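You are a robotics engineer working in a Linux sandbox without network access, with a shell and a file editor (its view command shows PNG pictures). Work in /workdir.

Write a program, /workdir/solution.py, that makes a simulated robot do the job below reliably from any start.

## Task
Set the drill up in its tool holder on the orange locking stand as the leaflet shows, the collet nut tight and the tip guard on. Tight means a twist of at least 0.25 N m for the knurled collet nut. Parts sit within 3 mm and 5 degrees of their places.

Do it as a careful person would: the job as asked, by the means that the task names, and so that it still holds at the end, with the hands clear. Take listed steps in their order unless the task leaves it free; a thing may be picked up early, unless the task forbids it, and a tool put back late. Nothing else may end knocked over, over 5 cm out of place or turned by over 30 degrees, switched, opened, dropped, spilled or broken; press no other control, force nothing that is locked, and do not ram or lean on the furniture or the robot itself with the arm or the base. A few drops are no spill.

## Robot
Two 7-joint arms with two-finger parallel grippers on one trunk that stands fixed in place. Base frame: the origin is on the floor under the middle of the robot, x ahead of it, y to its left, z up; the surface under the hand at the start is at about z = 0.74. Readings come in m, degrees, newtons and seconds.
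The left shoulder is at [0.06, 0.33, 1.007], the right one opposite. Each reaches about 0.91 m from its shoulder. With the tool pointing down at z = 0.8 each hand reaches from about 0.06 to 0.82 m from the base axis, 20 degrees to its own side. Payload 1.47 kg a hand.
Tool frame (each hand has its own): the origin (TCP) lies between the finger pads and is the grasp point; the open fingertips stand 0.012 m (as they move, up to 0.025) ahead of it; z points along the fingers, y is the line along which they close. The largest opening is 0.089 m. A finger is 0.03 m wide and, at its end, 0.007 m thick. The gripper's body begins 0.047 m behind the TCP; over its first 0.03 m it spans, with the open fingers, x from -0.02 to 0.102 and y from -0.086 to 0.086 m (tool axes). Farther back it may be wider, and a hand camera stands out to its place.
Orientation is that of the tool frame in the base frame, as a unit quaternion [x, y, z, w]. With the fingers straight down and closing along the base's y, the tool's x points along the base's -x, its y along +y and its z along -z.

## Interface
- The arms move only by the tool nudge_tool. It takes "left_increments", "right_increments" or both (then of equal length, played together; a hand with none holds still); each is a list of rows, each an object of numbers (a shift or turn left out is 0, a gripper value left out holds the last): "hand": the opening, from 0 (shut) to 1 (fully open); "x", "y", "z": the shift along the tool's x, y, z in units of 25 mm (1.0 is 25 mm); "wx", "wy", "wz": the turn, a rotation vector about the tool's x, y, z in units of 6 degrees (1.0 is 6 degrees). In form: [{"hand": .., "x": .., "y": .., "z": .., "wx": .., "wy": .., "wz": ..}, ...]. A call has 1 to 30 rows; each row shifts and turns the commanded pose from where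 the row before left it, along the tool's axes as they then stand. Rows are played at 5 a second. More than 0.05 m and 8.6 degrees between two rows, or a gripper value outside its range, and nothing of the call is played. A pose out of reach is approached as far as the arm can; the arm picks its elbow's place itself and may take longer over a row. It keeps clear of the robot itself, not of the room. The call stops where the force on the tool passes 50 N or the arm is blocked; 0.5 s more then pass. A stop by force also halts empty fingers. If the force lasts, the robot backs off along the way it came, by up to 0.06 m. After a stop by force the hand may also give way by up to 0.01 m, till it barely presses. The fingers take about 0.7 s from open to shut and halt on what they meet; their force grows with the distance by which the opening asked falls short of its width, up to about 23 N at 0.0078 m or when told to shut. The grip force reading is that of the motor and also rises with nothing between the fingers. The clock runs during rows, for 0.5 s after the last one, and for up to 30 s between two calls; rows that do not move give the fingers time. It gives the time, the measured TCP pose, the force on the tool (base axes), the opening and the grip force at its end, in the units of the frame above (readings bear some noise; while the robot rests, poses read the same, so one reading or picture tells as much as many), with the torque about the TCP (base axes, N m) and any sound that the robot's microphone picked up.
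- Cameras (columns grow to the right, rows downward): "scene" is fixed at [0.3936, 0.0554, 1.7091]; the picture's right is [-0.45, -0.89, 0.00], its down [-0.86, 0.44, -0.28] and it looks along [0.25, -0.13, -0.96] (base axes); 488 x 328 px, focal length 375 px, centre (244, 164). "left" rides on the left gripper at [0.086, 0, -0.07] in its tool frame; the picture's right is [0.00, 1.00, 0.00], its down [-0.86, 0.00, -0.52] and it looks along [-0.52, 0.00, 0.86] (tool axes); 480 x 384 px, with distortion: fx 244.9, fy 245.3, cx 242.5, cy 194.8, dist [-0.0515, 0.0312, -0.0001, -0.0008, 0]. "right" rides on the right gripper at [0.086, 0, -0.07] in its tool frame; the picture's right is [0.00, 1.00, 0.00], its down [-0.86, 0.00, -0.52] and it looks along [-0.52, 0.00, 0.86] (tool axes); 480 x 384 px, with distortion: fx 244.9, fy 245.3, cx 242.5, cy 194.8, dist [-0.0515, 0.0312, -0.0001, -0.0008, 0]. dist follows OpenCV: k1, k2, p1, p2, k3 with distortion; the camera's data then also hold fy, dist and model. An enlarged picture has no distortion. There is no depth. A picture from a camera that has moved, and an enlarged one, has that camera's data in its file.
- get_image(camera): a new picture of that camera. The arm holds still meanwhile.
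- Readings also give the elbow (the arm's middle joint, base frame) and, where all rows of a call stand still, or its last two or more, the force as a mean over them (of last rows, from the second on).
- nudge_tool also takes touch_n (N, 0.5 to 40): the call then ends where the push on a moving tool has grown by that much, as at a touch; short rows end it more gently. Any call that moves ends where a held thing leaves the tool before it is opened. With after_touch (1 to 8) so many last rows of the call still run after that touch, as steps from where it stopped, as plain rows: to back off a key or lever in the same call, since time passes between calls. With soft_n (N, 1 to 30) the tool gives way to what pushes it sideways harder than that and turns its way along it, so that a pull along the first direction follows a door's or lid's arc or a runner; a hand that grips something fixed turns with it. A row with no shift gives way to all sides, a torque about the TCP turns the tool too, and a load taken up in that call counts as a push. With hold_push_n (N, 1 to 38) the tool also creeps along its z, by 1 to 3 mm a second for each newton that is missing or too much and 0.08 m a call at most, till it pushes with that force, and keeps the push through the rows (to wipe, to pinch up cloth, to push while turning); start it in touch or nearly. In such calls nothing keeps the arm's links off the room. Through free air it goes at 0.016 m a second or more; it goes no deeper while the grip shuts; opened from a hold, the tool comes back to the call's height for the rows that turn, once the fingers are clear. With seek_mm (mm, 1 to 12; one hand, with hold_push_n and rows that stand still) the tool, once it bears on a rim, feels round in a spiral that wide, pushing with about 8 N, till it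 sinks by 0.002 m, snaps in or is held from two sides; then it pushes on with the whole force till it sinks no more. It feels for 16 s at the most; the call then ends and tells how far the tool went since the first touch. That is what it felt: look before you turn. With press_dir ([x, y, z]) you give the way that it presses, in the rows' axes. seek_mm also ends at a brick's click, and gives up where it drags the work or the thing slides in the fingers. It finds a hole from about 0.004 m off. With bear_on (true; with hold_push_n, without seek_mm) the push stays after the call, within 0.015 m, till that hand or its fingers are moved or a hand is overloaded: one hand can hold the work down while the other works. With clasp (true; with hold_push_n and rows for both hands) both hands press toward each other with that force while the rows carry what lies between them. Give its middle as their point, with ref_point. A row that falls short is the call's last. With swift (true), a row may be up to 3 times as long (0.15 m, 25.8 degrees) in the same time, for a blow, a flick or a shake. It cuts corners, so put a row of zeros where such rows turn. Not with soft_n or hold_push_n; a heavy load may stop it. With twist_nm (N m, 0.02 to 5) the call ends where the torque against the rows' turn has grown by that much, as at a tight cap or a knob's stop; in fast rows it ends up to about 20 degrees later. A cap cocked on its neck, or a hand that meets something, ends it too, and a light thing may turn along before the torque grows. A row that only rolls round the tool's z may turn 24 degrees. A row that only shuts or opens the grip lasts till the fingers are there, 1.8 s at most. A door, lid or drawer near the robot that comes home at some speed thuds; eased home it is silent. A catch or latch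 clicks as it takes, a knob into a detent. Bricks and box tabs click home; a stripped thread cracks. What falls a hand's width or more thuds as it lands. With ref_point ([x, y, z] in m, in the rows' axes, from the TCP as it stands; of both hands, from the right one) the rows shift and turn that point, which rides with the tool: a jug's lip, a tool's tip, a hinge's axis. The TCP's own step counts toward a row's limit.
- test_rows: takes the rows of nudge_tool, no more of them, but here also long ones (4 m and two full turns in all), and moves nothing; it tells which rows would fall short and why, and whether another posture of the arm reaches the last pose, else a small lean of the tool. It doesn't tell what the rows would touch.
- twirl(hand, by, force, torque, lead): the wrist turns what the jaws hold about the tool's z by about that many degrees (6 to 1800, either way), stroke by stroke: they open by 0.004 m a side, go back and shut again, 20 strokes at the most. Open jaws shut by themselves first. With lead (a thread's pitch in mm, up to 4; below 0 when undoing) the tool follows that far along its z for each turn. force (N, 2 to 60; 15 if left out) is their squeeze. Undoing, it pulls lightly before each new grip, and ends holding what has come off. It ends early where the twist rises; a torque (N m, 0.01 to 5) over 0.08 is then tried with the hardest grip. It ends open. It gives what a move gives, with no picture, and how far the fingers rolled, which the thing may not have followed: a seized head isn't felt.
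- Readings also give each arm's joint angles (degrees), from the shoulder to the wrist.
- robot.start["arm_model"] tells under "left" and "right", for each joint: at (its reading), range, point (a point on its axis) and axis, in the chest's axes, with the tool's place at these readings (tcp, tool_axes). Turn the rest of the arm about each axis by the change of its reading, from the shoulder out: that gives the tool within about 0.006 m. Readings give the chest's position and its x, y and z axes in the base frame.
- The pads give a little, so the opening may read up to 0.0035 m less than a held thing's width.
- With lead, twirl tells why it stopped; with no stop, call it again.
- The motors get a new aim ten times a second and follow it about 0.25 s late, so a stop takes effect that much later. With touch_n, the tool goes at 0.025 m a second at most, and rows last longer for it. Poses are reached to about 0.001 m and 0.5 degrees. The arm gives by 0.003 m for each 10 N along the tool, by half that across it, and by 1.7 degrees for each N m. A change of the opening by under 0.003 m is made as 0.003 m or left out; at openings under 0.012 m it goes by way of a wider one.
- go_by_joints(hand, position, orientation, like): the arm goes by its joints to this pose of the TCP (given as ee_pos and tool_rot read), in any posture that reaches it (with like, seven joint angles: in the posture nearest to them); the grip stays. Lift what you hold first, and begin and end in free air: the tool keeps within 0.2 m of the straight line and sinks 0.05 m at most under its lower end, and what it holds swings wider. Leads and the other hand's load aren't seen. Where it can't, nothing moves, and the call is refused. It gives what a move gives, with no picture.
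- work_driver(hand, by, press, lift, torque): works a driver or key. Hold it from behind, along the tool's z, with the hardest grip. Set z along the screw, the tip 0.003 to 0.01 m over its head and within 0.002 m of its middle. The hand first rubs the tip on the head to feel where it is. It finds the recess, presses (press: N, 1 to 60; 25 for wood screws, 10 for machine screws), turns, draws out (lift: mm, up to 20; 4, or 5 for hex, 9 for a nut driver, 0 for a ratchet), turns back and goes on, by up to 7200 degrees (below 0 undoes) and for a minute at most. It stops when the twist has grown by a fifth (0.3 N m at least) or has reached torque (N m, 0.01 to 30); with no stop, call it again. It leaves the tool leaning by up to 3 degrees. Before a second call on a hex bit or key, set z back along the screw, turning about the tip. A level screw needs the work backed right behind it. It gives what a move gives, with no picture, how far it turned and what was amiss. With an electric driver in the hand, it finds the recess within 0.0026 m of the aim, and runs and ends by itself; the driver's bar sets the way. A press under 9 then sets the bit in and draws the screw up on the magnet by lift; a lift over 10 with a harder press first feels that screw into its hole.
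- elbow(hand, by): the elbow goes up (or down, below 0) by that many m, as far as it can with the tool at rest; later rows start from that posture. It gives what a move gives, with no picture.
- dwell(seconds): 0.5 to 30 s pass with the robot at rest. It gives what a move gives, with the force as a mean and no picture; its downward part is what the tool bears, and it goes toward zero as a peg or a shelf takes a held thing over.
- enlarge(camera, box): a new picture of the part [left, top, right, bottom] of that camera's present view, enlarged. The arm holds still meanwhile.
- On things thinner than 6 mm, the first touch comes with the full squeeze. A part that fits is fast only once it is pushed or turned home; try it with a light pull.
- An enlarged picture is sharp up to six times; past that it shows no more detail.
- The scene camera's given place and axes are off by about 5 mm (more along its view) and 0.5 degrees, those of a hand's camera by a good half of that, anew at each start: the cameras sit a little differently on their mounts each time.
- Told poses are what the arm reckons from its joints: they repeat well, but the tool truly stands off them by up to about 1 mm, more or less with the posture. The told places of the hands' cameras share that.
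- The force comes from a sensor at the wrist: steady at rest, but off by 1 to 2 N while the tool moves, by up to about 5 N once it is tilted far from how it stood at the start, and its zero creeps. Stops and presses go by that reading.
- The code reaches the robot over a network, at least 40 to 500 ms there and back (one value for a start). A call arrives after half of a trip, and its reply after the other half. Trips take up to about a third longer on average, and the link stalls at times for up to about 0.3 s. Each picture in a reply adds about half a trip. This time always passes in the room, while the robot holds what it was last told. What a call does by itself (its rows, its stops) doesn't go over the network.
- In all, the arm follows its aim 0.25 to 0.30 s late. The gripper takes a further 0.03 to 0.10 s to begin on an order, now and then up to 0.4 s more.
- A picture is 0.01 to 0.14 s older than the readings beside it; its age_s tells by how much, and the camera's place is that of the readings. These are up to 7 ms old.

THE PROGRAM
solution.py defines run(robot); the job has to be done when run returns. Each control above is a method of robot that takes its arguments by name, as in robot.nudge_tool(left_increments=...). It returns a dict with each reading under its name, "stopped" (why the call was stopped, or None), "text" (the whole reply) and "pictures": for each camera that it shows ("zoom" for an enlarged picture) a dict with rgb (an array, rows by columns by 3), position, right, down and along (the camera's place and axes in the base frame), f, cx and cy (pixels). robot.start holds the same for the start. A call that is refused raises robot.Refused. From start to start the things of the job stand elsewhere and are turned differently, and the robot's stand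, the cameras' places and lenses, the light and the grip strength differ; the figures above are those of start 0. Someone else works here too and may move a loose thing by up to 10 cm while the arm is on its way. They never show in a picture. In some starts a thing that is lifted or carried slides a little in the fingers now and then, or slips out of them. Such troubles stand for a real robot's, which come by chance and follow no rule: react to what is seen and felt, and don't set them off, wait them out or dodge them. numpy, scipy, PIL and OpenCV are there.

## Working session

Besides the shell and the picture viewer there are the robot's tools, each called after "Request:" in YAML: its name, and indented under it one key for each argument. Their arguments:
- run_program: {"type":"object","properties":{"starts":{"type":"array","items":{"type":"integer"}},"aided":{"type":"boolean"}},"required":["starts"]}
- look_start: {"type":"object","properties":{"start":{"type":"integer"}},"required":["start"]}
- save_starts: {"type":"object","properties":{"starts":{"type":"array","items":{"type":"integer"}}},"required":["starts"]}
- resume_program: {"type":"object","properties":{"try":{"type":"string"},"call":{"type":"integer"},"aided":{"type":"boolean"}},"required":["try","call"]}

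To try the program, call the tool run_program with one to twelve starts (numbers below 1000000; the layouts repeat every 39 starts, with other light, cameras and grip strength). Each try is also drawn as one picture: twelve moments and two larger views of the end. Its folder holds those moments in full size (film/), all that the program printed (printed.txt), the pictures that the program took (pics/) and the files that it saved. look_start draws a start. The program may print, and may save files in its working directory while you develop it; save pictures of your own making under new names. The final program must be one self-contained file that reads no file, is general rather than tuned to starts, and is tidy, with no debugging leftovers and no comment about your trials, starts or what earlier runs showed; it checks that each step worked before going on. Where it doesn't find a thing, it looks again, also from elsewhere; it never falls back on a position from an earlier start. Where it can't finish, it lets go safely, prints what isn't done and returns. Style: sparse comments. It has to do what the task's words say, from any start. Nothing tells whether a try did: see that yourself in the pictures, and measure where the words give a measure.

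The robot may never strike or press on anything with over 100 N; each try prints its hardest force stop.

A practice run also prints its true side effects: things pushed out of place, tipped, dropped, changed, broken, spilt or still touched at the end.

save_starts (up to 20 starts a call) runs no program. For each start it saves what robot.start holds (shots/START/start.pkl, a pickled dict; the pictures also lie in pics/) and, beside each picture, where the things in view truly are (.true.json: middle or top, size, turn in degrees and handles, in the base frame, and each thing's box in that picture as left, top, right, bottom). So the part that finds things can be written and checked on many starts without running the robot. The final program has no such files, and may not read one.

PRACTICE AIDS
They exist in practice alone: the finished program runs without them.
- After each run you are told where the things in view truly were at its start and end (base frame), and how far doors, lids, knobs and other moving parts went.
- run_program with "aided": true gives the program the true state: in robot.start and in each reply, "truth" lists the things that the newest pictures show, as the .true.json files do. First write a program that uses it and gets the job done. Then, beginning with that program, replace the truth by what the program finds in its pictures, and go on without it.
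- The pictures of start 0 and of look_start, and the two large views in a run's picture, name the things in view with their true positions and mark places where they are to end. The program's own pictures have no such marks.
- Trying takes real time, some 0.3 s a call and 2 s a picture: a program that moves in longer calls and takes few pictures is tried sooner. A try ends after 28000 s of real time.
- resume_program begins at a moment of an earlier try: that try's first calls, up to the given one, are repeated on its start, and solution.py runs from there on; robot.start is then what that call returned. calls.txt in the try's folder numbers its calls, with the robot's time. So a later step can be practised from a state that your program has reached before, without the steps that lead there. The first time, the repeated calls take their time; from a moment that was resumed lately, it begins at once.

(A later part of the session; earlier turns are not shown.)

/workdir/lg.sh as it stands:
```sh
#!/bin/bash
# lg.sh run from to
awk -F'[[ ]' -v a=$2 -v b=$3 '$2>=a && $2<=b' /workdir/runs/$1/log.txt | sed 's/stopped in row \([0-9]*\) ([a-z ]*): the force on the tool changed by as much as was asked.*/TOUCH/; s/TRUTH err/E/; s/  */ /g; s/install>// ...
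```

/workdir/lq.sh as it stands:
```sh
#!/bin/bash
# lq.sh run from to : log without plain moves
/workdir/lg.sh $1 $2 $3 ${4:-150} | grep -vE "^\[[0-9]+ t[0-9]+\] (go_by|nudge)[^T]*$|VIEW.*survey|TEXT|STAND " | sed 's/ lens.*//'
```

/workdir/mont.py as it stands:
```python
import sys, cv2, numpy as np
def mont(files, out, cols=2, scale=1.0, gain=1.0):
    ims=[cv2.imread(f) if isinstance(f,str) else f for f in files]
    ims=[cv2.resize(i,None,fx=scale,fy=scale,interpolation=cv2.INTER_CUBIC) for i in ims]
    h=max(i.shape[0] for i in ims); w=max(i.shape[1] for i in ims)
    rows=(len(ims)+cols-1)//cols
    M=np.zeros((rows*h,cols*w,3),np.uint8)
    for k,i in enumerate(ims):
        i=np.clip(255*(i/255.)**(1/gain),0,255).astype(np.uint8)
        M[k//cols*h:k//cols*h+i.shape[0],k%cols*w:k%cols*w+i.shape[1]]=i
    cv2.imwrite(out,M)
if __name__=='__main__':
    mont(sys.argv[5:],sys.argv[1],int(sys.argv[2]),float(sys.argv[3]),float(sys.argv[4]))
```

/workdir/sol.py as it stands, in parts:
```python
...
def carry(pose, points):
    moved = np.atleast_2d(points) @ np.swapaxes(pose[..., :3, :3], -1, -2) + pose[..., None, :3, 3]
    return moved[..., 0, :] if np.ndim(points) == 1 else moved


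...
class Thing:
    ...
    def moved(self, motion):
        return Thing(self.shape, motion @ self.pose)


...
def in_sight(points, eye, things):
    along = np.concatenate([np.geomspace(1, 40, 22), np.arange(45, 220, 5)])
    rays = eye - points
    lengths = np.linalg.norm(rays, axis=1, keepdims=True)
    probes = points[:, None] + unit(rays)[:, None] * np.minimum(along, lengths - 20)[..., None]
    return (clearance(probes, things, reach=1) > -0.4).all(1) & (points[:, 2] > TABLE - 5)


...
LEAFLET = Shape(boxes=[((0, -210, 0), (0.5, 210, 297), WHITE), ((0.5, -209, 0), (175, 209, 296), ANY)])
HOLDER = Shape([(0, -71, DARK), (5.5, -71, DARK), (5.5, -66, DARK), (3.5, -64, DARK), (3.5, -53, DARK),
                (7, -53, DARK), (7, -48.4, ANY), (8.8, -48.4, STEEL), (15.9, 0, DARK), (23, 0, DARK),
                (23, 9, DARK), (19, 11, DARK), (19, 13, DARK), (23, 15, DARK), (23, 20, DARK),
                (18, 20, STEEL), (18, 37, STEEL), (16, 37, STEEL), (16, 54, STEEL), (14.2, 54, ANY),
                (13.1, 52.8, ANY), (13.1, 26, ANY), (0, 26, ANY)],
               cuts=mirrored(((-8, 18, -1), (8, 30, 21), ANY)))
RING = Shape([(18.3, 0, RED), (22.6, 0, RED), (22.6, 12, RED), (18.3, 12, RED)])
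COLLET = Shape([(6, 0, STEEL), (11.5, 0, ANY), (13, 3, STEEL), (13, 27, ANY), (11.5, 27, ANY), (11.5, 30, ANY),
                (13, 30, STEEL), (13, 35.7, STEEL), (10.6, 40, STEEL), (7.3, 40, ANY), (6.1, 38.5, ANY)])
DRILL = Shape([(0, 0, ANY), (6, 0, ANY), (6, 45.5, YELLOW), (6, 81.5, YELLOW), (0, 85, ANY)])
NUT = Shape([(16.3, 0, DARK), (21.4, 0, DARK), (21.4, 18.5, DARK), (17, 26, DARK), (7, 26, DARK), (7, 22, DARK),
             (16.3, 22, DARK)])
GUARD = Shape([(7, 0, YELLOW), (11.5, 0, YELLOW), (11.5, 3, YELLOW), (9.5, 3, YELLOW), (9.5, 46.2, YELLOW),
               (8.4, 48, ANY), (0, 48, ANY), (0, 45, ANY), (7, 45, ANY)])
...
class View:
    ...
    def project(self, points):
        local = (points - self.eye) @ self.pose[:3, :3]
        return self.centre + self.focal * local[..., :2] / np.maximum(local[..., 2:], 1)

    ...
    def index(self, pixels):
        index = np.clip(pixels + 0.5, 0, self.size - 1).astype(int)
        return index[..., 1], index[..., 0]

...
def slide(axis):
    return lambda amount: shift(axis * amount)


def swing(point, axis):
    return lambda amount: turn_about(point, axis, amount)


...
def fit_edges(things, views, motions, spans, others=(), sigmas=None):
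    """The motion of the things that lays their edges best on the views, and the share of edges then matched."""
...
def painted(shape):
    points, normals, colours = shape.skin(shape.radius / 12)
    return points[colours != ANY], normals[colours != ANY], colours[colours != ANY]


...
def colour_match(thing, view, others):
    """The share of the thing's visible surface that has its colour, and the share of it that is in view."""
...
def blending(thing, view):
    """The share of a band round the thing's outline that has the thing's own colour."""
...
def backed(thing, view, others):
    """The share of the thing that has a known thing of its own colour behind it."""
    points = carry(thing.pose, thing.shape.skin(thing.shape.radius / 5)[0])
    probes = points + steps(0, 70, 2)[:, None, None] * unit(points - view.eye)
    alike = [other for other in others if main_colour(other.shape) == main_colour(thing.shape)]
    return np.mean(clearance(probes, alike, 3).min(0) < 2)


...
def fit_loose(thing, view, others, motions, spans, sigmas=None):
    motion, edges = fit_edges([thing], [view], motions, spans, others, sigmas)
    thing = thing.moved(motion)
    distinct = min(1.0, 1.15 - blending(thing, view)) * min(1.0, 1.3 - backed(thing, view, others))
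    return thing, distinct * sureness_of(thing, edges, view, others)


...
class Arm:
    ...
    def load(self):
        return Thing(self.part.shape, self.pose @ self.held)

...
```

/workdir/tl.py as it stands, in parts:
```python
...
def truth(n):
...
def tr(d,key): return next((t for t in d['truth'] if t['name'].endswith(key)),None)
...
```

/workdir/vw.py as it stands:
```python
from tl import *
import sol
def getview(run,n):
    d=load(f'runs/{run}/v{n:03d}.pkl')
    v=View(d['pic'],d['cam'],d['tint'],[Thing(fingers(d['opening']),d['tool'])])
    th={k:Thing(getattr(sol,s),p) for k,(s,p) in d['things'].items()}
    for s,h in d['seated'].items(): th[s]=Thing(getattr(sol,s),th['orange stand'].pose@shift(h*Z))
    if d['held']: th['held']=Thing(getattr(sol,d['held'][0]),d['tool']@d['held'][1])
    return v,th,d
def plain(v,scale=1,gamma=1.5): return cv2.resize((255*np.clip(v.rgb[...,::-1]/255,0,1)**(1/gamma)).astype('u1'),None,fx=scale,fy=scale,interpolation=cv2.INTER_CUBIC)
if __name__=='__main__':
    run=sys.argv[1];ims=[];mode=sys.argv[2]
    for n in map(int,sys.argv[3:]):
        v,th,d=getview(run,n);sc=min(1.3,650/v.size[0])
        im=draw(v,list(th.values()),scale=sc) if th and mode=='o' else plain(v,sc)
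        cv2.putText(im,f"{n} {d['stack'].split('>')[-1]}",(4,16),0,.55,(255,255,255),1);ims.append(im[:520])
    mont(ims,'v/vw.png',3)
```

Request:
run_program:
  starts: [39,40,41,47,49,52,53,54,55,56,57,58]
  aided: true

```text
start 39: the program ran to its end; ended at 556 s after 221 calls; force stops 0; side effects: none; picture: runs/017_start39/film.png
truly, at the start (base frame, m): tool holder middle [0.694, -0.041, 0.762], turned 179.0 degrees; marking ring middle [0.788, 0.125, 0.746], turned -124.0 degrees; collet middle [0.566, -0.145, 0.76], turned 95.0 degrees; drill bit middle [0.74, -0.125, 0.786], turned 180.0 degrees; tip guard middle [0.559, -0.002, 0.764], turned -60.0 degrees; knurled collet nut middle [0.56, -0.081, 0.753], turned -148.0 degrees
truly, at the end (base frame, m): tool holder middle [0.68, 0.05, 0.809], turned 89.0 degrees; marking ring middle [0.68, 0.05, 0.844], turned -134.0 degrees; collet middle [0.681, 0.05, 0.864], turned 121.0 degrees; tip guard middle [0.681, 0.05, 0.912], turned -59.0 degrees; knurled collet nut middle [0.68, 0.05, 0.875], turned -153.0 degrees
The drill is set up. real 1049 s

start 40: the program ran to its end; ended at 1046 s after 449 calls; force stops 0; side effects: none; picture: runs/017_start40/film.png
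truly, at the start (base frame, m): tool holder middle [0.63, 0.193, 0.762], turned -175.0 degrees; marking ring middle [0.641, 0.365, 0.746], turned -33.0 degrees; collet middle [0.694, 0.171, 0.76], turned 124.0 degrees; drill bit middle [0.69, -0.075, 0.786], turned 180.0 degrees; tip guard middle [0.528, 0.118, 0.764], turned -86.0 degrees; knurled collet nut middle [0.447, 0.122, 0.753], turned -29.0 degrees
truly, at the end (base frame, m): tool holder middle [0.629, 0.1, 0.818], turned -94.0 degrees; marking ring middle [0.641, 0.365, 0.746], turned -33.0 degrees; collet middle [0.694, 0.171, 0.76], turned 124.0 degrees; drill bit middle [0.69, -0.075, 0.786], turned 180.0 degrees; tip guard middle [0.528, 0.118, 0.764], turned -86.0 degrees; knurled collet nut middle [0.447, 0.122, 0.753], turned -29.0 degrees
the tool holder is not in its place; trying again
the tool holder is not to be seen; trying again
the tool holder is not to be seen; trying again
the tool holder is not to be seen; trying again
the tool holder is not to be seen; trying again
the tool holder is not to be seen; trying again
Not done: fit the tool holder, turn the holder onto the keys, fit the marking ring, fit the collet, fit the drill, fit the collet nut, tighten the nut, fit the tip guard real 2319 s

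start 41: the program ran to its end; ended at 502 s after 205 calls; force stops 0; side effects: none; picture: runs/017_start41/film.png
truly, at the start (base frame, m): tool holder middle [0.653, 0.005, 0.762], turned -60.0 degrees; marking ring middle [0.361, 0.174, 0.746], turned -27.0 degrees; collet middle [0.666, 0.179, 0.76], turned -37.0 degrees; drill bit middle [0.64, -0.225, 0.786], turned 180.0 degrees; tip guard middle [0.549, -0.19, 0.764], turned 27.0 degrees; knurled collet nut middle [0.417, -0.157, 0.753], turned -16.0 degrees
truly, at the end (base frame, m): tool holder middle [0.58, -0.051, 0.809], turned 90.0 degrees; marking ring middle [0.58, -0.05, 0.844], turned -67.0 degrees; collet middle [0.58, -0.051, 0.864], turned -53.0 degrees; drill bit middle [0.58, -0.051, 0.886], turned -150.0 degrees; tip guard middle [0.58, -0.05, 0.912], turned 65.0 degrees; knurled collet nut middle [0.58, -0.051, 0.875], turned -37.0 degrees
The drill is set up. real 950 s

start 47: the program ran to its end; ended at 599 s after 236 calls; force stops 0; side effects: none; picture: runs/017_start47/film.png
truly, at the start (base frame, m): tool holder middle [0.459, -0.121, 0.762], turned 89.0 degrees; marking ring middle [0.371, -0.07, 0.746], turned -68.0 degrees; collet middle [0.447, 0.166, 0.76], turned -62.0 degrees; drill bit middle [0.69, -0.275, 0.786], turned 180.0 degrees; tip guard middle [0.518, -0.134, 0.764], turned 162.0 degrees; knurled collet nut middle [0.753, -0.086, 0.753], turned 94.0 degrees
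truly, at the end (base frame, m): tool holder middle [0.63, -0.101, 0.809], turned 91.0 degrees; marking ring middle [0.63, -0.101, 0.844], turned -85.0 degrees; collet middle [0.63, -0.101, 0.864], turned -87.0 degrees; drill bit middle [0.631, -0.101, 0.886], turned -158.0 degrees; tip guard middle [0.631, -0.1, 0.912], turned 141.0 degrees; knurled collet nut middle [0.63, -0.101, 0.875], turned 62.0 degrees
The drill is set up. real 1147 s

start 49: the program ran to its end; ended at 1765 s after 920 calls; force stops 0; side effects: none; picture: runs/017_start49/film.png
truly, at the start (base frame, m): tool holder middle [0.456, -0.113, 0.762], turned 119.0 degrees; marking ring middle [0.567, 0.173, 0.746], turned 47.0 degrees; collet middle [0.598, 0.294, 0.76], turned -139.0 degrees; drill bit middle [0.69, -0.275, 0.786], turned 180.0 degrees; tip guard middle [0.717, -0.194, 0.764], turned 156.0 degrees; knurled collet nut middle [0.546, 0.091, 0.753], turned -7.0 degrees
truly, at the end (base frame, m): tool holder middle [0.63, -0.1, 0.809], turned 90.0 degrees; marking ring middle [0.63, -0.1, 0.844], turned 16.0 degrees; collet middle [0.63, -0.1, 0.864], turned -174.0 degrees; drill bit middle [0.63, -0.099, 0.886], turned -170.0 degrees; tip guard middle [0.717, -0.194, 0.764], turned 156.0 degrees; knurled collet nut middle [0.546, 0.091, 0.753], turned -7.0 degrees
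the collet nut could not be made out; trying again
the collet nut is not to be seen; trying again
the collet nut is not to be seen; trying again
the collet nut is not to be seen; trying again
the collet nut is not to be seen; trying again
the collet nut is not to be seen; trying again
Not done: fit the collet nut, tighten the nut, fit the tip guard real 3050 s

start 52: the program ran to its end; ended at 536 s after 229 calls; force stops 0; side effects: none; picture: runs/017_start52/film.png
truly, at the start (base frame, m): tool holder middle [0.583, 0.208, 0.762], turned 145.0 degrees; marking ring middle [0.707, 0.044, 0.746], turned -29.0 degrees; collet middle [0.522, 0.254, 0.76], turned 13.0 degrees; drill bit middle [0.64, -0.225, 0.786], turned 180.0 degrees; tip guard middle [0.669, -0.04, 0.764], turned 151.0 degrees; knurled collet nut middle [0.727, -0.162, 0.753], turned 151.0 degrees
truly, at the end (base frame, m): tool holder middle [0.58, -0.05, 0.809], turned 90.0 degrees; marking ring middle [0.58, -0.05, 0.844], turned -24.0 degrees; collet middle [0.522, 0.255, 0.76], turned 13.0 degrees; drill bit middle [0.64, -0.225, 0.786], turned 180.0 degrees; tip guard middle [0.669, -0.04, 0.764], turned 151.0 degrees; knurled collet nut middle [0.727, -0.162, 0.753], turned 151.0 degrees
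the tool holder left the fingers; trying again
the marking ring left the fingers; trying again
the left hand fell short; trying again
the left hand fell short; trying again
the left hand fell short; trying again
the left hand fell short; trying again
the left hand fell short; trying again
the left hand fell short; trying again
Not done: fit the collet, fit the drill, fit the collet nut, tighten the nut, fit the tip guard real 1201 s

start 53: the program ran to its end; ended at 653 s after 272 calls; force stops 0; side effects: none; picture: runs/017_start53/film.png
truly, at the start (base frame, m): tool holder middle [0.59, -0.071, 0.762], turned -155.0 degrees; marking ring middle [0.685, 0.169, 0.746], turned 83.0 degrees; collet middle [0.652, 0.072, 0.76], turned -2.0 degrees; drill bit middle [0.64, -0.125, 0.786], turned 180.0 degrees; tip guard middle [0.44, -0.014, 0.764], turned -51.0 degrees; knurled collet nut middle [0.495, 0.139, 0.753], turned 69.0 degrees
truly, at the end (base frame, m): tool holder middle [0.58, 0.049, 0.809], turned -89.0 degrees; marking ring middle [0.58, 0.05, 0.844], turned 97.0 degrees; collet middle [0.58, 0.05, 0.864], turned -17.0 degrees; drill bit middle [0.58, 0.05, 0.886], turned -158.0 degrees; tip guard middle [0.58, 0.049, 0.912], turned -45.0 degrees; knurled collet nut middle [0.58, 0.049, 0.875], turned 22.0 degrees
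The drill is set up. real 1383 s

start 54: the program ran to its end; ended at 1368 s after 752 calls; force stops 0; side effects: none; picture: runs/017_start54/film.png
truly, at the start (base frame, m): tool holder middle [0.651, -0.031, 0.762], turned -82.0 degrees; marking ring middle [0.47, 0.2, 0.746], turned -157.0 degrees; collet middle [0.384, 0.133, 0.76], turned -10.0 degrees; drill bit middle [0.64, -0.225, 0.786], turned -180.0 degrees; tip guard middle [0.549, -0.227, 0.764], turned 155.0 degrees; knurled collet nut middle [0.405, 0.001, 0.753], turned 114.0 degrees
truly, at the end (base frame, m): tool holder middle [0.58, -0.05, 0.809], turned 90.0 degrees; marking ring middle [0.58, -0.05, 0.844], turned -176.0 degrees; collet middle [0.58, -0.05, 0.864], turned -24.0 degrees; drill bit middle [0.58, -0.05, 0.886], turned -161.0 degrees; tip guard middle [0.549, -0.227, 0.764], turned 155.0 degrees; knurled collet nut middle [0.405, 0.001, 0.753], turned 114.0 degrees
the collet nut is not to be seen; trying again
the collet nut is not to be seen; trying again
the collet nut is not to be seen; trying again
the collet nut is not to be seen; trying again
the collet nut is not to be seen; trying again
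the collet nut is not to be seen; trying again
Not done: fit the collet nut, tighten the nut, fit the tip guard real 2581 s

start 55: the program ran to its end; ended at 712 s after 343 calls; force stops 0; side effects: none; picture: runs/017_start55/film.png
truly, at the start (base frame, m): tool holder middle [0.538, 0.01, 0.762], turned 66.0 degrees; marking ring middle [0.71, 0.125, 0.746], turned 117.0 degrees; collet middle [0.479, 0.229, 0.76], turned -176.0 degrees; drill bit middle [0.69, -0.175, 0.786], turned 180.0 degrees; tip guard middle [0.522, -0.107, 0.764], turned 137.0 degrees; knurled collet nut middle [0.517, 0.125, 0.753], turned -87.0 degrees
truly, at the end (base frame, m): tool holder middle [0.63, 0.0, 0.809], turned 90.0 degrees; marking ring middle [0.63, 0.0, 0.844], turned 105.0 degrees; collet middle [0.63, 0.0, 0.864], turned 167.0 degrees; drill bit middle [0.631, 0.0, 0.886], turned -170.0 degrees; tip guard middle [0.522, -0.107, 0.764], turned 137.0 degrees; knurled collet nut middle [0.517, 0.125, 0.753], turned -87.0 degrees
the left hand fell short; trying again
the left hand fell short; trying again
the left hand fell short; trying again
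the left hand fell short; trying again
the left hand fell short; trying again
the left hand fell short; trying again
Not done: fit the collet nut, tighten the nut, fit the tip guard real 1296 s

start 56: the program did not end by itself; ended at 108 s after 66 calls; force stops 0; side effects: none; picture: runs/017_start56/film.png
truly, at the start (base frame, m): tool holder middle [0.434, 0.326, 0.762], turned 16.0 degrees; marking ring middle [0.714, 0.312, 0.746], turned -121.0 degrees; collet middle [0.486, -0.013, 0.76], turned 131.0 degrees; drill bit middle [0.64, -0.025, 0.786], turned 180.0 degrees; tip guard middle [0.68, 0.105, 0.764], turned 122.0 degrees; knurled collet nut middle [0.717, 0.018, 0.753], turned -11.0 degrees
truly, at the end (base frame, m): tool holder middle [0.434, 0.326, 0.762], turned 16.0 degrees; marking ring middle [0.714, 0.312, 0.746], turned -121.0 degrees; collet middle [0.486, -0.013, 0.76], turned 131.0 degrees; drill bit middle [0.64, -0.025, 0.786], turned 180.0 degrees; tip guard middle [0.68, 0.105, 0.764], turned 122.0 degrees; knurled collet nut middle [0.717, 0.018, 0.753], turned -11.0 degrees

start 57: the program ran to its end; ended at 528 s after 212 calls; force stops 0; side effects: none; picture: runs/017_start57/film.png
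truly, at the start (base frame, m): tool holder middle [0.593, 0.406, 0.762], turned 17.0 degrees; marking ring middle [0.433, 0.284, 0.746], turned -94.0 degrees; collet middle [0.487, 0.145, 0.76], turned 3.0 degrees; drill bit middle [0.64, -0.075, 0.786], turned 180.0 degrees; tip guard middle [0.499, 0.035, 0.764], turned 105.0 degrees; knurled collet nut middle [0.468, -0.05, 0.753], turned -85.0 degrees
truly, at the end (base frame, m): tool holder middle [0.58, 0.1, 0.809], turned -89.0 degrees; marking ring middle [0.58, 0.1, 0.844], turned -113.0 degrees; collet middle [0.58, 0.1, 0.864], turned 34.0 degrees; drill bit middle [0.581, 0.1, 0.886], turned -159.0 degrees; tip guard middle [0.581, 0.099, 0.912], turned 114.0 degrees; knurled collet nut middle [0.58, 0.1, 0.875], turned -78.0 degrees
The drill is set up. real 1025 s

start 58: the program ran to its end; ended at 591 s after 247 calls; force stops 0; side effects: none; picture: runs/017_start58/film.png
truly, at the start (base frame, m): tool holder middle [0.668, -0.049, 0.762], turned -116.0 degrees; marking ring middle [0.393, 0.058, 0.746], turned -66.0 degrees; collet middle [0.654, 0.127, 0.76], turned 157.0 degrees; drill bit middle [0.64, -0.225, 0.786], turned -180.0 degrees; tip guard middle [0.566, -0.249, 0.764], turned -148.0 degrees; knurled collet nut middle [0.661, 0.061, 0.753], turned -172.0 degrees
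truly, at the end (base frame, m): tool holder middle [0.58, -0.05, 0.809], turned 89.0 degrees; marking ring middle [0.58, -0.049, 0.844], turned -97.0 degrees; collet middle [0.58, -0.05, 0.864], turned 135.0 degrees; drill bit middle [0.58, -0.05, 0.886], turned -160.0 degrees; tip guard middle [0.581, -0.05, 0.912], turned -128.0 degrees; knurled collet nut middle [0.58, -0.05, 0.875], turned 156.0 degrees
The drill is set up. real 1100 s
```

```bash
cd /workdir; cat runs/017_start56/printed.txt | tail -5; ./lq.sh 017_start56 0 100 | tail -22; tail -3 runs/017_start56/calls.txt; echo; ./lg.sh 017_start40 18 60 | grep -v "go_by\|TEXT" | head -50
```

```text
[18 t17] FIND leaflet LEAFLET [933.9 66.1 832.6] ax [45 0 89] 15.7s
[18 t17] FIND drill rack RACK [640.6 -52. 754.5] ax [ 0 0 100] 31.9s
[18 t17] FIND tool holder HOLDER [435.6 324.4 762.2] ax [96 28 0] E [ 1.6 -1.6 0.2] tilt 90 est 90.0 48.6s
[18 t17] FIND collet nut NUT [719.1 18.1 753. ] ax [ 0 0 100] E [2.1 0.1 0. ] tilt 0 est 0.0 4.9s
[18 t17] FIND marking ring RING [715.1 311.9 746. ] ax [ 0 0 100] E [ 1.1 -0.1 0. ] tilt 0 est 0.0 2.2s
[18 t17] FIND tip guard GUARD [682. 103.2 764. ] ax [ 0 0 100] E [ 2. -1.8 0. ] tilt 0 est 0.0 3.0s
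[18 t17] FIND collet None 64.5s
[34 t59] FIND collet None 27.6s
[50 t80] FIND collet None 41.0s
64 107.2 s enlarge
65 107.7 s enlarge
66 108.1 s enlarge

[18 t17] VIEW 3 survey right lens [ 85.7 -0.2 -69.5]
[18 t17] VIEW 4 survey right lens [ 83.4 1.2 -71.5]
[18 t17] FIND leaflet LEAFLET [938.1 122.5 832.6] ax [ 44 -10 89] 15.9s
[18 t17] FIND orange stand STAND [632.8 96.8 783. ] ax [ 0 0 100] 4.6s
[18 t17] FIND blue stand OTHER_STAND [629.8 266.2 779. ] ax [ 0 0 100] 1.8s
[18 t17] FIND drill rack RACK [ 689.8 -103.1 754.5] ax [ 0 0 100] 25.9s
[18 t17] FIND tool holder None 112.3s
[18 t17] FIND collet nut NUT [445.9 119.4 753. ] ax [ 0 0 100] E [-1.1 -2.6 0. ] tilt 0 est 0.0 4.4s
[18 t17] FIND marking ring RING [641. 360.9 746. ] ax [ 0 0 100] E [-0. -4.1 0. ] tilt 0 est 0.0 1.7s
[18 t17] FIND tip guard GUARD [531.6 116.8 764. ] ax [ 0 0 100] E [ 3.6 -1.2 0. ] tilt 0 est 0.0 2.0s
[18 t17] FIND collet None 51.6s
[27 t54] VIEW 5 survey left lens [ 84.1 -0.8 -67.3]
[34 t58] VIEW 6 survey right lens [ 83.4 1.2 -71.5]
[34 t58] FIND tool holder HOLDER [629.3 188.6 762.2] ax [-100 -9 0] E [-0.7 -4.4 0.2] tilt 90 est 90.0 46.3s
[34 t58] FIND collet None 21.5s
[43 t86] VIEW 7 survey left lens [ 84.1 -0.8 -67.3]
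[50 t90] VIEW 8 survey right lens [ 83.4 1.2 -71.5]
[50 t90] FIND collet None 47.8s
[59 t98] VIEW 9 survey left lens [ 84.1 -0.8 -67.3]
```

```bash
cd /workdir && for s in 52 55; do n=$(grep -m1 "fell short" runs/017_start$s/log.txt | sed 's/\[\([0-9]*\).*/\1/'); ./lg.sh 017_start$s $((n-14)) $((n+9)) 150; echo; done
```

```text
[183 t352] nudge l [583.6 -52.8 867.5] F [-0.2, -0.8, -0.2] w58.1 
[184 t354] nudge l [577.3 -47.7 927.2] F [-0.3, -0.9, -0.3] w58.1 
[185 t355] go_by l [618.3 55.2 947.8] F [-0.3, -0.6, 0.0] w58.1 
[187 t356] VIEW 26 check>height_of>look_at_stand left lens [ 86.1 2.4 -66.5]
[187 t356] STAND [580.7 -49.6] d [0.1 0.6]
[187 t356] HEIGHT_OF 97.96153585077134
[187 t356] PLAN collet left cost 10.6/5.1/1.8 lean 0 tip [ 0. -0. 24.] tilt 0 open 38 27.6s
[188 t356] REFUSED go_by_joints it found no way there; nothing moved
[189 t387] go_by l [564.2 -51. 927.3] F [-0.5, -1.7, -0.2] w58.1 
[190 t389] go_by l [ 491. -143.3 906.9] F [0.1, -0.5, -0.3] w58.1 
[191 t391] go_by l [ 398.3 -222.8 888.2] F [0.1, -0.6, 0.2] w58.1 
[192 t392] go_by l [ 289.8 -283.7 868.6] F [-0.1, -1.0, 0.1] w58.1 
[193 t392] REFUSED go_by_joints it found no way there; nothing moved
[194 t398] nudge l [ 198.7 -315.6 852.7] F [-0.3, -0.7, 0.1] w58.1 {'touch_n': 6} 
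[195 t399] nudge l [ 198.8 -315.6 852.8] F [-0.1, -0.7, 0.1] w58.1 {'touch_n': 6} 
[196 t400] nudge l [ 198.8 -315.6 852.7] F [-0.1, -0.7, 0.1] w58.1 {'touch_n': 6} 
[197 t401] nudge l [ 198.8 -315.6 852.7] F [0.0, -1.0, 0.1] w58.1 {'touch_n': 6} 
[197 t401] TROUBLE take>travel the left hand fell short
[197 t401] PLAN collet left cost 10.2/5.1/1.4 lean 0 tip [ 0. -0. 24.] tilt 0 open 38 21.6s
[198 t401] REFUSED go_by_joints it found no way there; nothing moved
[199 t401] REFUSED go_by_joints it found no way there; nothing moved
[200 t424] nudge l [ 198.8 -315.6 852.8] F [0.0, -0.7, 0.0] w58.1 {'touch_n': 6} 
[201 t425] nudge l [ 198.8 -315.6 852.7] F [-0.3, -0.6, -0.1] w58.1 {'touch_n': 6} 
[202 t426] nudge l [ 198.8 -315.6 852.8] F [-0.3, -0.7, 0.1] w58.1 {'touch_n': 6} 
[203 t427] nudge l [ 198.8 -315.6 852.8] F [0.1, -0.6, 0.1] w58.1 {'touch_n': 6} 
[203 t427] TROUBLE take>travel the left hand fell short
[203 t427] PLAN collet left cost 10.2/5.1/1.4 lean 0 tip [ 0. -0. 24.] tilt 0 open 38 24.0s
[204 t427] REFUSED go_by_joints it found no way there; nothing moved
[205 t427] REFUSED go_by_joints it found no way there; nothing moved
[206 t453] nudge l [ 198.8 -315.6 852.7] F [-0.2, -0.8, 0.0] w58.1 {'touch_n': 6} 

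[299 t608] VIEW 41 take>look_closely>survey right lens [ 86. 2.4 -64.3]
[299 t608] FIND collet nut None 18.6s
[299 t608] FIND collet nut NUT [ 228.2 -214.9 761.4] ax [-49 -87 0] E [-288.8 -339.9 8.4] tilt 0 est 90.0 53.2s
[299 t608] PLAN collet nut left cost 9.4/3.3/2.8 lean 60 tip [ 6.9 -0. 4. ] tilt 31 open 54.6 4.0s
[300 t643] go_by r [ 349.8 -430.2 1070. ] F [0.9, -0.3, -0.4] w88.8 
[301 t645] go_by l [ 419.3 62.4 1035.7] F [-0.2, 0.3, -0.1] w88.8 
[302 t645] REFUSED go_by_joints it found no way there; nothing moved
[303 t647] go_by l [ 405.4 -10.1 1006.6] F [-0.2, 0.1, -0.4] w88.8 
[304 t648] go_by l [375. -80.2 970.8] F [-0.1, 0.2, 0.1] w88.8 
[305 t649] go_by l [ 330.4 -145.4 928.7] F [-0.5, 0.1, 0.1] w88.8 
[306 t652] go_by l [ 272.1 -198. 879.9] F [-0.3, 0.1, -0.2] w88.8 
[307 t652] REFUSED go_by_joints it found no way there; nothing moved
[308 t655] nudge l [ 239.6 -216.5 855.1] F [-0.5, 0.6, -0.3] w88.8 {'touch_n': 6} 
[309 t656] nudge l [ 238.8 -217. 855. ] F [-0.2, 0.4, 0.0] w88.8 {'touch_n': 6} 
[310 t658] nudge l [ 238.9 -216.9 855. ] F [-0.2, 0.5, -0.1] w88.8 {'touch_n': 6} 
[311 t659] nudge l [ 238.9 -216.9 855. ] F [-0.1, 0.3, -0.1] w88.8 {'touch_n': 6} 
[311 t659] TROUBLE take>travel the left hand fell short
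[311 t659] PLAN collet nut left cost 8.1/3.2/1.5 lean 60 tip [ 6.9 -0. 10. ] tilt 31 open 54.6 3.4s
[312 t659] REFUSED go_by_joints it found no way there; nothing moved
[313 t659] REFUSED go_by_joints it found no way there; nothing moved
[314 t664] nudge l [ 238.9 -216.9 855. ] F [-0.2, 0.5, -0.2] w88.8 {'touch_n': 6} 
[315 t665] nudge l [ 238.9 -216.9 855. ] F [-0.1, 0.5, -0.1] w88.8 {'touch_n': 6} 
[316 t666] nudge l [ 238.9 -216.9 855. ] F [-0.1, 0.3, -0.1] w88.8 {'touch_n': 6} 
[317 t668] nudge l [ 238.9 -216.9 855. ] F [-0.2, 0.4, 0.0] w88.8 {'touch_n': 6} 
[317 t668] TROUBLE take>travel the left hand fell short
[317 t668] PLAN collet nut left cost 8.1/3.2/1.5 lean 60 tip [ 6.9 -0. 10. ] tilt 31 open 54.6 7.6s
[318 t668] REFUSED go_by_joints it found no way there; nothing moved
[319 t668] REFUSED go_by_joints it found no way there; nothing moved
[320 t677] nudge l [ 238.9 -216.9 855. ] F [-0.1, 0.4, 0.0] w88.8 {'touch_n': 6} 
```

View /workdir/v/vw.png

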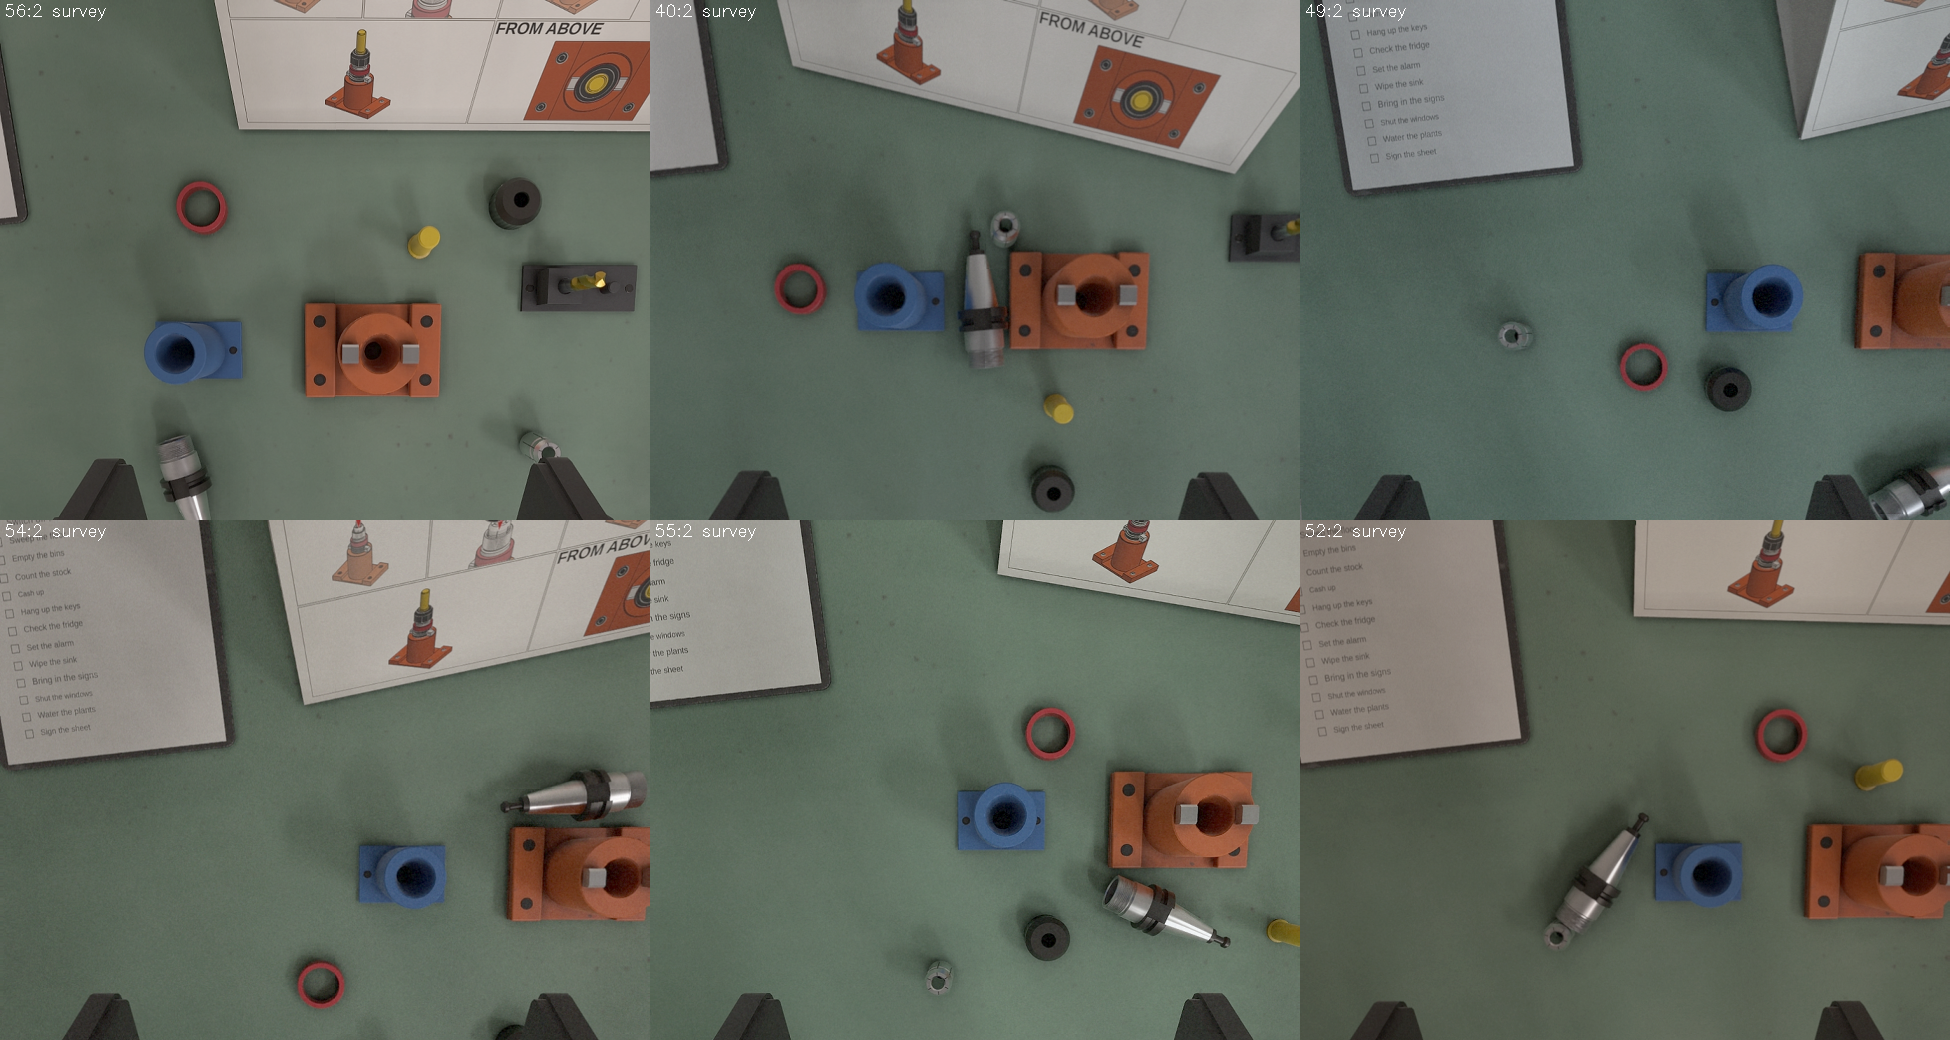

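```bash
cd /workdir && dmesg 2>/dev/null | grep -i -E "oom|killed" | tail -3; export OMP_NUM_THREADS=1 OPENBLAS_NUM_THREADS=1 && cat > bench.py <<'E'
from vw import *
import sol,re
KEY={'holder':HOLDER,'ring':RING,'collet':COLLET,'bit':DRILL,'guard':GUARD,'nut':NUT}
def initial(run):
    n=int(run.split('start')[1])%39
    th=truth(n)
    for k in range(5,12):
        try: l=load(f'runs/{run}/v{k:03d}.pkl')['things'].get('leaflet')
        except FileNotFoundError: break
        if l: th['leaflet']=Thing(LEAFLET,l[1]);break
    return th
def cases(runs,maxn=60):
    """(run,n,view,data,things truly there,key) for loose parts still at their first place"""
    for run in runs:
        th0=initial(run)
        for f in sorted(glob.glob(f'runs/{run}/v*.pkl'))[:maxn]:
            n=int(f[-7:-4])
            if n in (1,3): continue
            d=load(f);kind=d['stack'].split('>')[-1]
            if kind not in ('survey','look_closely'): continue
            v,th,d=getview(run,n)
            here={k:t for k,t in th0.items() if k not in KEY}
            here.update({k:th[k] for k in d['seated']})
            for k in KEY:
                T=tr(d,k)
                if T and np.linalg.norm(np.array(T['centre'])*1e3-th0[k].middle)<3: here[k]=th0[k]
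            yield run,n,kind,v,d,here
RUNS=[r[5:] for p in ('012','014','017') for r in sorted(glob.glob(f'runs/{p}_*'))]
if __name__=='__main__':
    rows=[];half=int(sys.argv[1])
    for run,n,kind,v,d,here in cases(RUNS[half::2],24):
        for k in KEY:
            if k not in here: continue
            t=here[k];others=[x for j,x in here.items() if j!=k]
            if colour_match(t,v,others)[1]<0.6: continue
            if kind!='survey' and np.linalg.norm(t.middle-v.eye)>260: continue
            mot=[slide(X),slide(Y)]+([swing(t.middle,Z)] if k=='holder' else [])
            m,e=fit_edges([t],[v],mot,[7,7,4][:len(mot)],others);g=t.moved(m);c,vis=colour_match(g,v,others)
            rows.append((k,kind,run,n,e,c,vis,blending(g,v),backed(g,v,others),fit_loose(t,v,others,mot,[7,7,4][:len(mot)])[1],np.linalg.norm(g.middle-t.middle),g.pose))
    pickle.dump(rows,open(f'v/bench{half}.pkl','wb'))
E
cat > bshow.py <<'E'
from tl import *
rows=load('v/bench0.pkl')+load('v/bench1.pkl')
for k in ('holder','ring','collet','bit','nut','guard'):
    for kind in ('survey','look_closely'):
        a=np.array([r[4:11] for r in rows if r[0]==k and r[1]==kind])
        f=lambda j,p:'/'.join('%.2f'%x for x in np.percentile(a[:,j],p))
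        print(f"{k:6} {kind[:4]} n{len(a):3} edges {f(0,[0,5,50])} colour {f(1,[0,5,20,50])} blend {f(3,[50,95,100])} back {f(4,[95,100])} Q {f(5,[0,5,20,50])} err {f(6,[50,100])}")
E
(python3 bench.py 0 & python3 bench.py 1; wait); python3 bshow.py
```

```text
holder surv n 78 edges 0.29/0.33/0.41 colour 0.78/0.79/0.88/0.91 blend 0.00/0.04/0.06 back 0.01/0.03 Q 0.29/0.33/0.37/0.41 err 1.57/4.29
holder look n 32 edges 0.47/0.48/0.54 colour 0.61/0.64/0.74/0.80 blend 0.00/0.08/0.10 back 0.04/0.04 Q 0.36/0.38/0.48/0.52 err 0.84/3.93
ring   surv n122 edges 0.66/0.67/0.70 colour 0.90/0.91/0.93/0.95 blend 0.00/0.00/0.00 back 0.00/0.00 Q 0.66/0.67/0.69/0.70 err 1.64/5.55
ring   look n 33 edges 0.64/0.69/0.72 colour 0.72/0.89/0.90/0.93 blend 0.00/0.00/0.00 back 0.00/0.00 Q 0.63/0.67/0.71/0.72 err 0.90/2.70
collet surv n132 edges 0.34/0.39/0.52 colour 0.98/1.00/1.00/1.00 blend 0.00/0.01/0.25 back 0.00/0.07 Q 0.34/0.39/0.45/0.52 err 1.46/4.58
collet look n 31 edges 0.38/0.40/0.59 colour 0.96/0.98/1.00/1.00 blend 0.00/0.47/0.49 back 0.20/0.61 Q 0.27/0.27/0.45/0.58 err 1.03/3.28
bit    surv n114 edges 0.35/0.39/0.52 colour 0.75/0.79/0.82/0.84 blend 0.00/0.00/0.01 back 0.00/0.00 Q 0.35/0.39/0.47/0.52 err 1.45/4.18
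bit    look n 13 edges 0.47/0.48/0.51 colour 0.76/0.77/0.79/0.82 blend 0.00/0.04/0.09 back 0.00/0.00 Q 0.47/0.48/0.49/0.51 err 0.57/2.04
nut    surv n185 edges 0.28/0.54/0.62 colour 0.38/0.45/0.84/0.90 blend 0.03/0.14/0.22 back 0.00/0.00 Q 0.13/0.24/0.55/0.61 err 1.69/4.65
nut    look n 12 edges 0.58/0.58/0.65 colour 0.33/0.46/0.58/0.84 blend 0.05/0.18/0.18 back 0.00/0.00 Q 0.13/0.24/0.41/0.61 err 0.84/1.85
guard  surv n175 edges 0.44/0.53/0.62 colour 0.85/0.92/0.94/0.97 blend 0.00/0.00/0.00 back 0.00/0.00 Q 0.44/0.53/0.58/0.62 err 1.53/5.22
guard  look n  6 edges 0.49/0.50/0.60 colour 0.94/0.94/0.95/0.99 blend 0.00/0.08/0.11 back 0.00/0.00 Q 0.49/0.50/0.53/0.60 err 1.13/1.66
```

```bash
cd /workdir && export OMP_NUM_THREADS=1 OPENBLAS_NUM_THREADS=1 && cat > x1.py <<'E'
from vw import *
rows=load('v/bench0.pkl')+load('v/bench1.pkl');ims=[];seen=set()
for r in sorted(rows,key=lambda r:r[5]):
    if r[0]!='nut' or r[5]>0.75 or (r[2],r[1]) in seen: continue
    seen.add((r[2],r[1]))
    v,th,d=getview(r[2],r[3]);t=Thing(NUT,r[-1])
    logs=np.log(cv2.GaussianBlur(v.rgb,(0,0),1)+3);red,blue=np.moveaxis(logs[...,::2]-logs[...,1:2]-d['tint'],2,0)
    green,light=np.hypot(red,blue)<0.08,logs.mean(2);l0=np.median(light[green]);light-=l0
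    p,n,c=painted(NUT);p=carry(t.pose,p);ok=in_sight(p,v.eye,[t,*v.blockers]);i=v.index(v.project(p[ok]))
    f=lambda a:np.percentile(a[i],[10,50,90]).round(2)
    print(r[2],r[3],r[1][:4],'c%.2f'%r[5],'red',f(red),'blue',f(blue),'light',f(light),'tint',d['tint'].round(2),'l0 %.0f'%np.exp(l0),'g%.2f'%green.mean())
    u=v.project(t.middle);h=int(45*v.focal/np.linalg.norm(t.middle-v.eye));u=u.astype(int)
    im=plain(v)[max(0,u[1]-h):u[1]+h,max(0,u[0]-h):u[0]+h];ims.append(cv2.resize(im,(250,250)))
mont(ims,'v/a.png',6)
E
python3 x1.py
```

```text
017_start49 23 look c0.33 red [-0.05  0.07  0.23] blue [-0.08  0.02  0.14] light [-2.07 -0.85 -0.19] tint [-0.25 -0.12] l0 71 g0.70
017_start53 7 surv c0.38 red [-0.01  0.22  0.27] blue [-0.09  0.09  0.14] light [-1.83 -0.81 -0.38] tint [-0.19 -0.19] l0 59 g0.59
017_start55 7 surv c0.39 red [-0.04  0.11  0.25] blue [-0.09  0.04  0.14] light [-1.99 -0.81 -0.32] tint [-0.21 -0.21] l0 65 g0.64
017_start57 2 surv c0.39 red [0.   0.22 0.24] blue [-0.12  0.09  0.13] light [-1.7  -0.84 -0.22] tint [-0.21 -0.13] l0 78 g0.55
014_start18 21 surv c0.41 red [0.01 0.22 0.29] blue [-0.14  0.06  0.14] light [-1.89 -0.85 -0.21] tint [-0.12 -0.22] l0 52 g0.55
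012_start10 23 surv c0.41 red [-0.05  0.1   0.25] blue [-0.08  0.05  0.15] light [-1.92 -0.81 -0.28] tint [-0.2  -0.16] l0 66 g0.54
017_start39 2 surv c0.43 red [-0.05  0.11  0.26] blue [-0.13  0.02  0.14] light [-1.95 -0.88 -0.42] tint [-0.23 -0.17] l0 62 g0.65
012_start0 13 surv c0.53 red [-0.01  0.1   0.25] blue [-0.11  0.02  0.13] light [-1.79 -0.84 -0.43] tint [-0.22 -0.15] l0 57 g0.65
014_start0 7 surv c0.53 red [-0.01  0.11  0.25] blue [-0.12  0.03  0.14] light [-1.85 -0.91 -0.42] tint [-0.22 -0.15] l0 54 g0.66
012_start2 15 surv c0.54 red [-0.03  0.14  0.27] blue [-0.11  0.02  0.16] light [-2.24 -1.22 -0.35] tint [-0.2  -0.13] l0 62 g0.65
017_start58 18 look c0.56 red [-0.05  0.18  0.28] blue [-0.13  0.04  0.15] light [-1.62 -0.76 -0.33] tint [-0.2  -0.17] l0 49 g0.68
014_start19 21 look c0.56 red [-0.01  0.17  0.26] blue [-0.13  0.02  0.14] light [-2.03 -0.85 -0.4 ] tint [-0.19 -0.21] l0 53 g0.70
012_start4 24 look c0.66 red [-0.01  0.13  0.29] blue [-0.14 -0.01  0.13] light [-1.95 -0.93 -0.39] tint [-0.18 -0.22] l0 60 g0.60
014_start16 4 surv c0.72 red [-0.07  0.2   0.31] blue [-0.07  0.03  0.12] light [-1.53 -1.14 -0.97] tint [-0.24 -0.12] l0 71 g0.68
```

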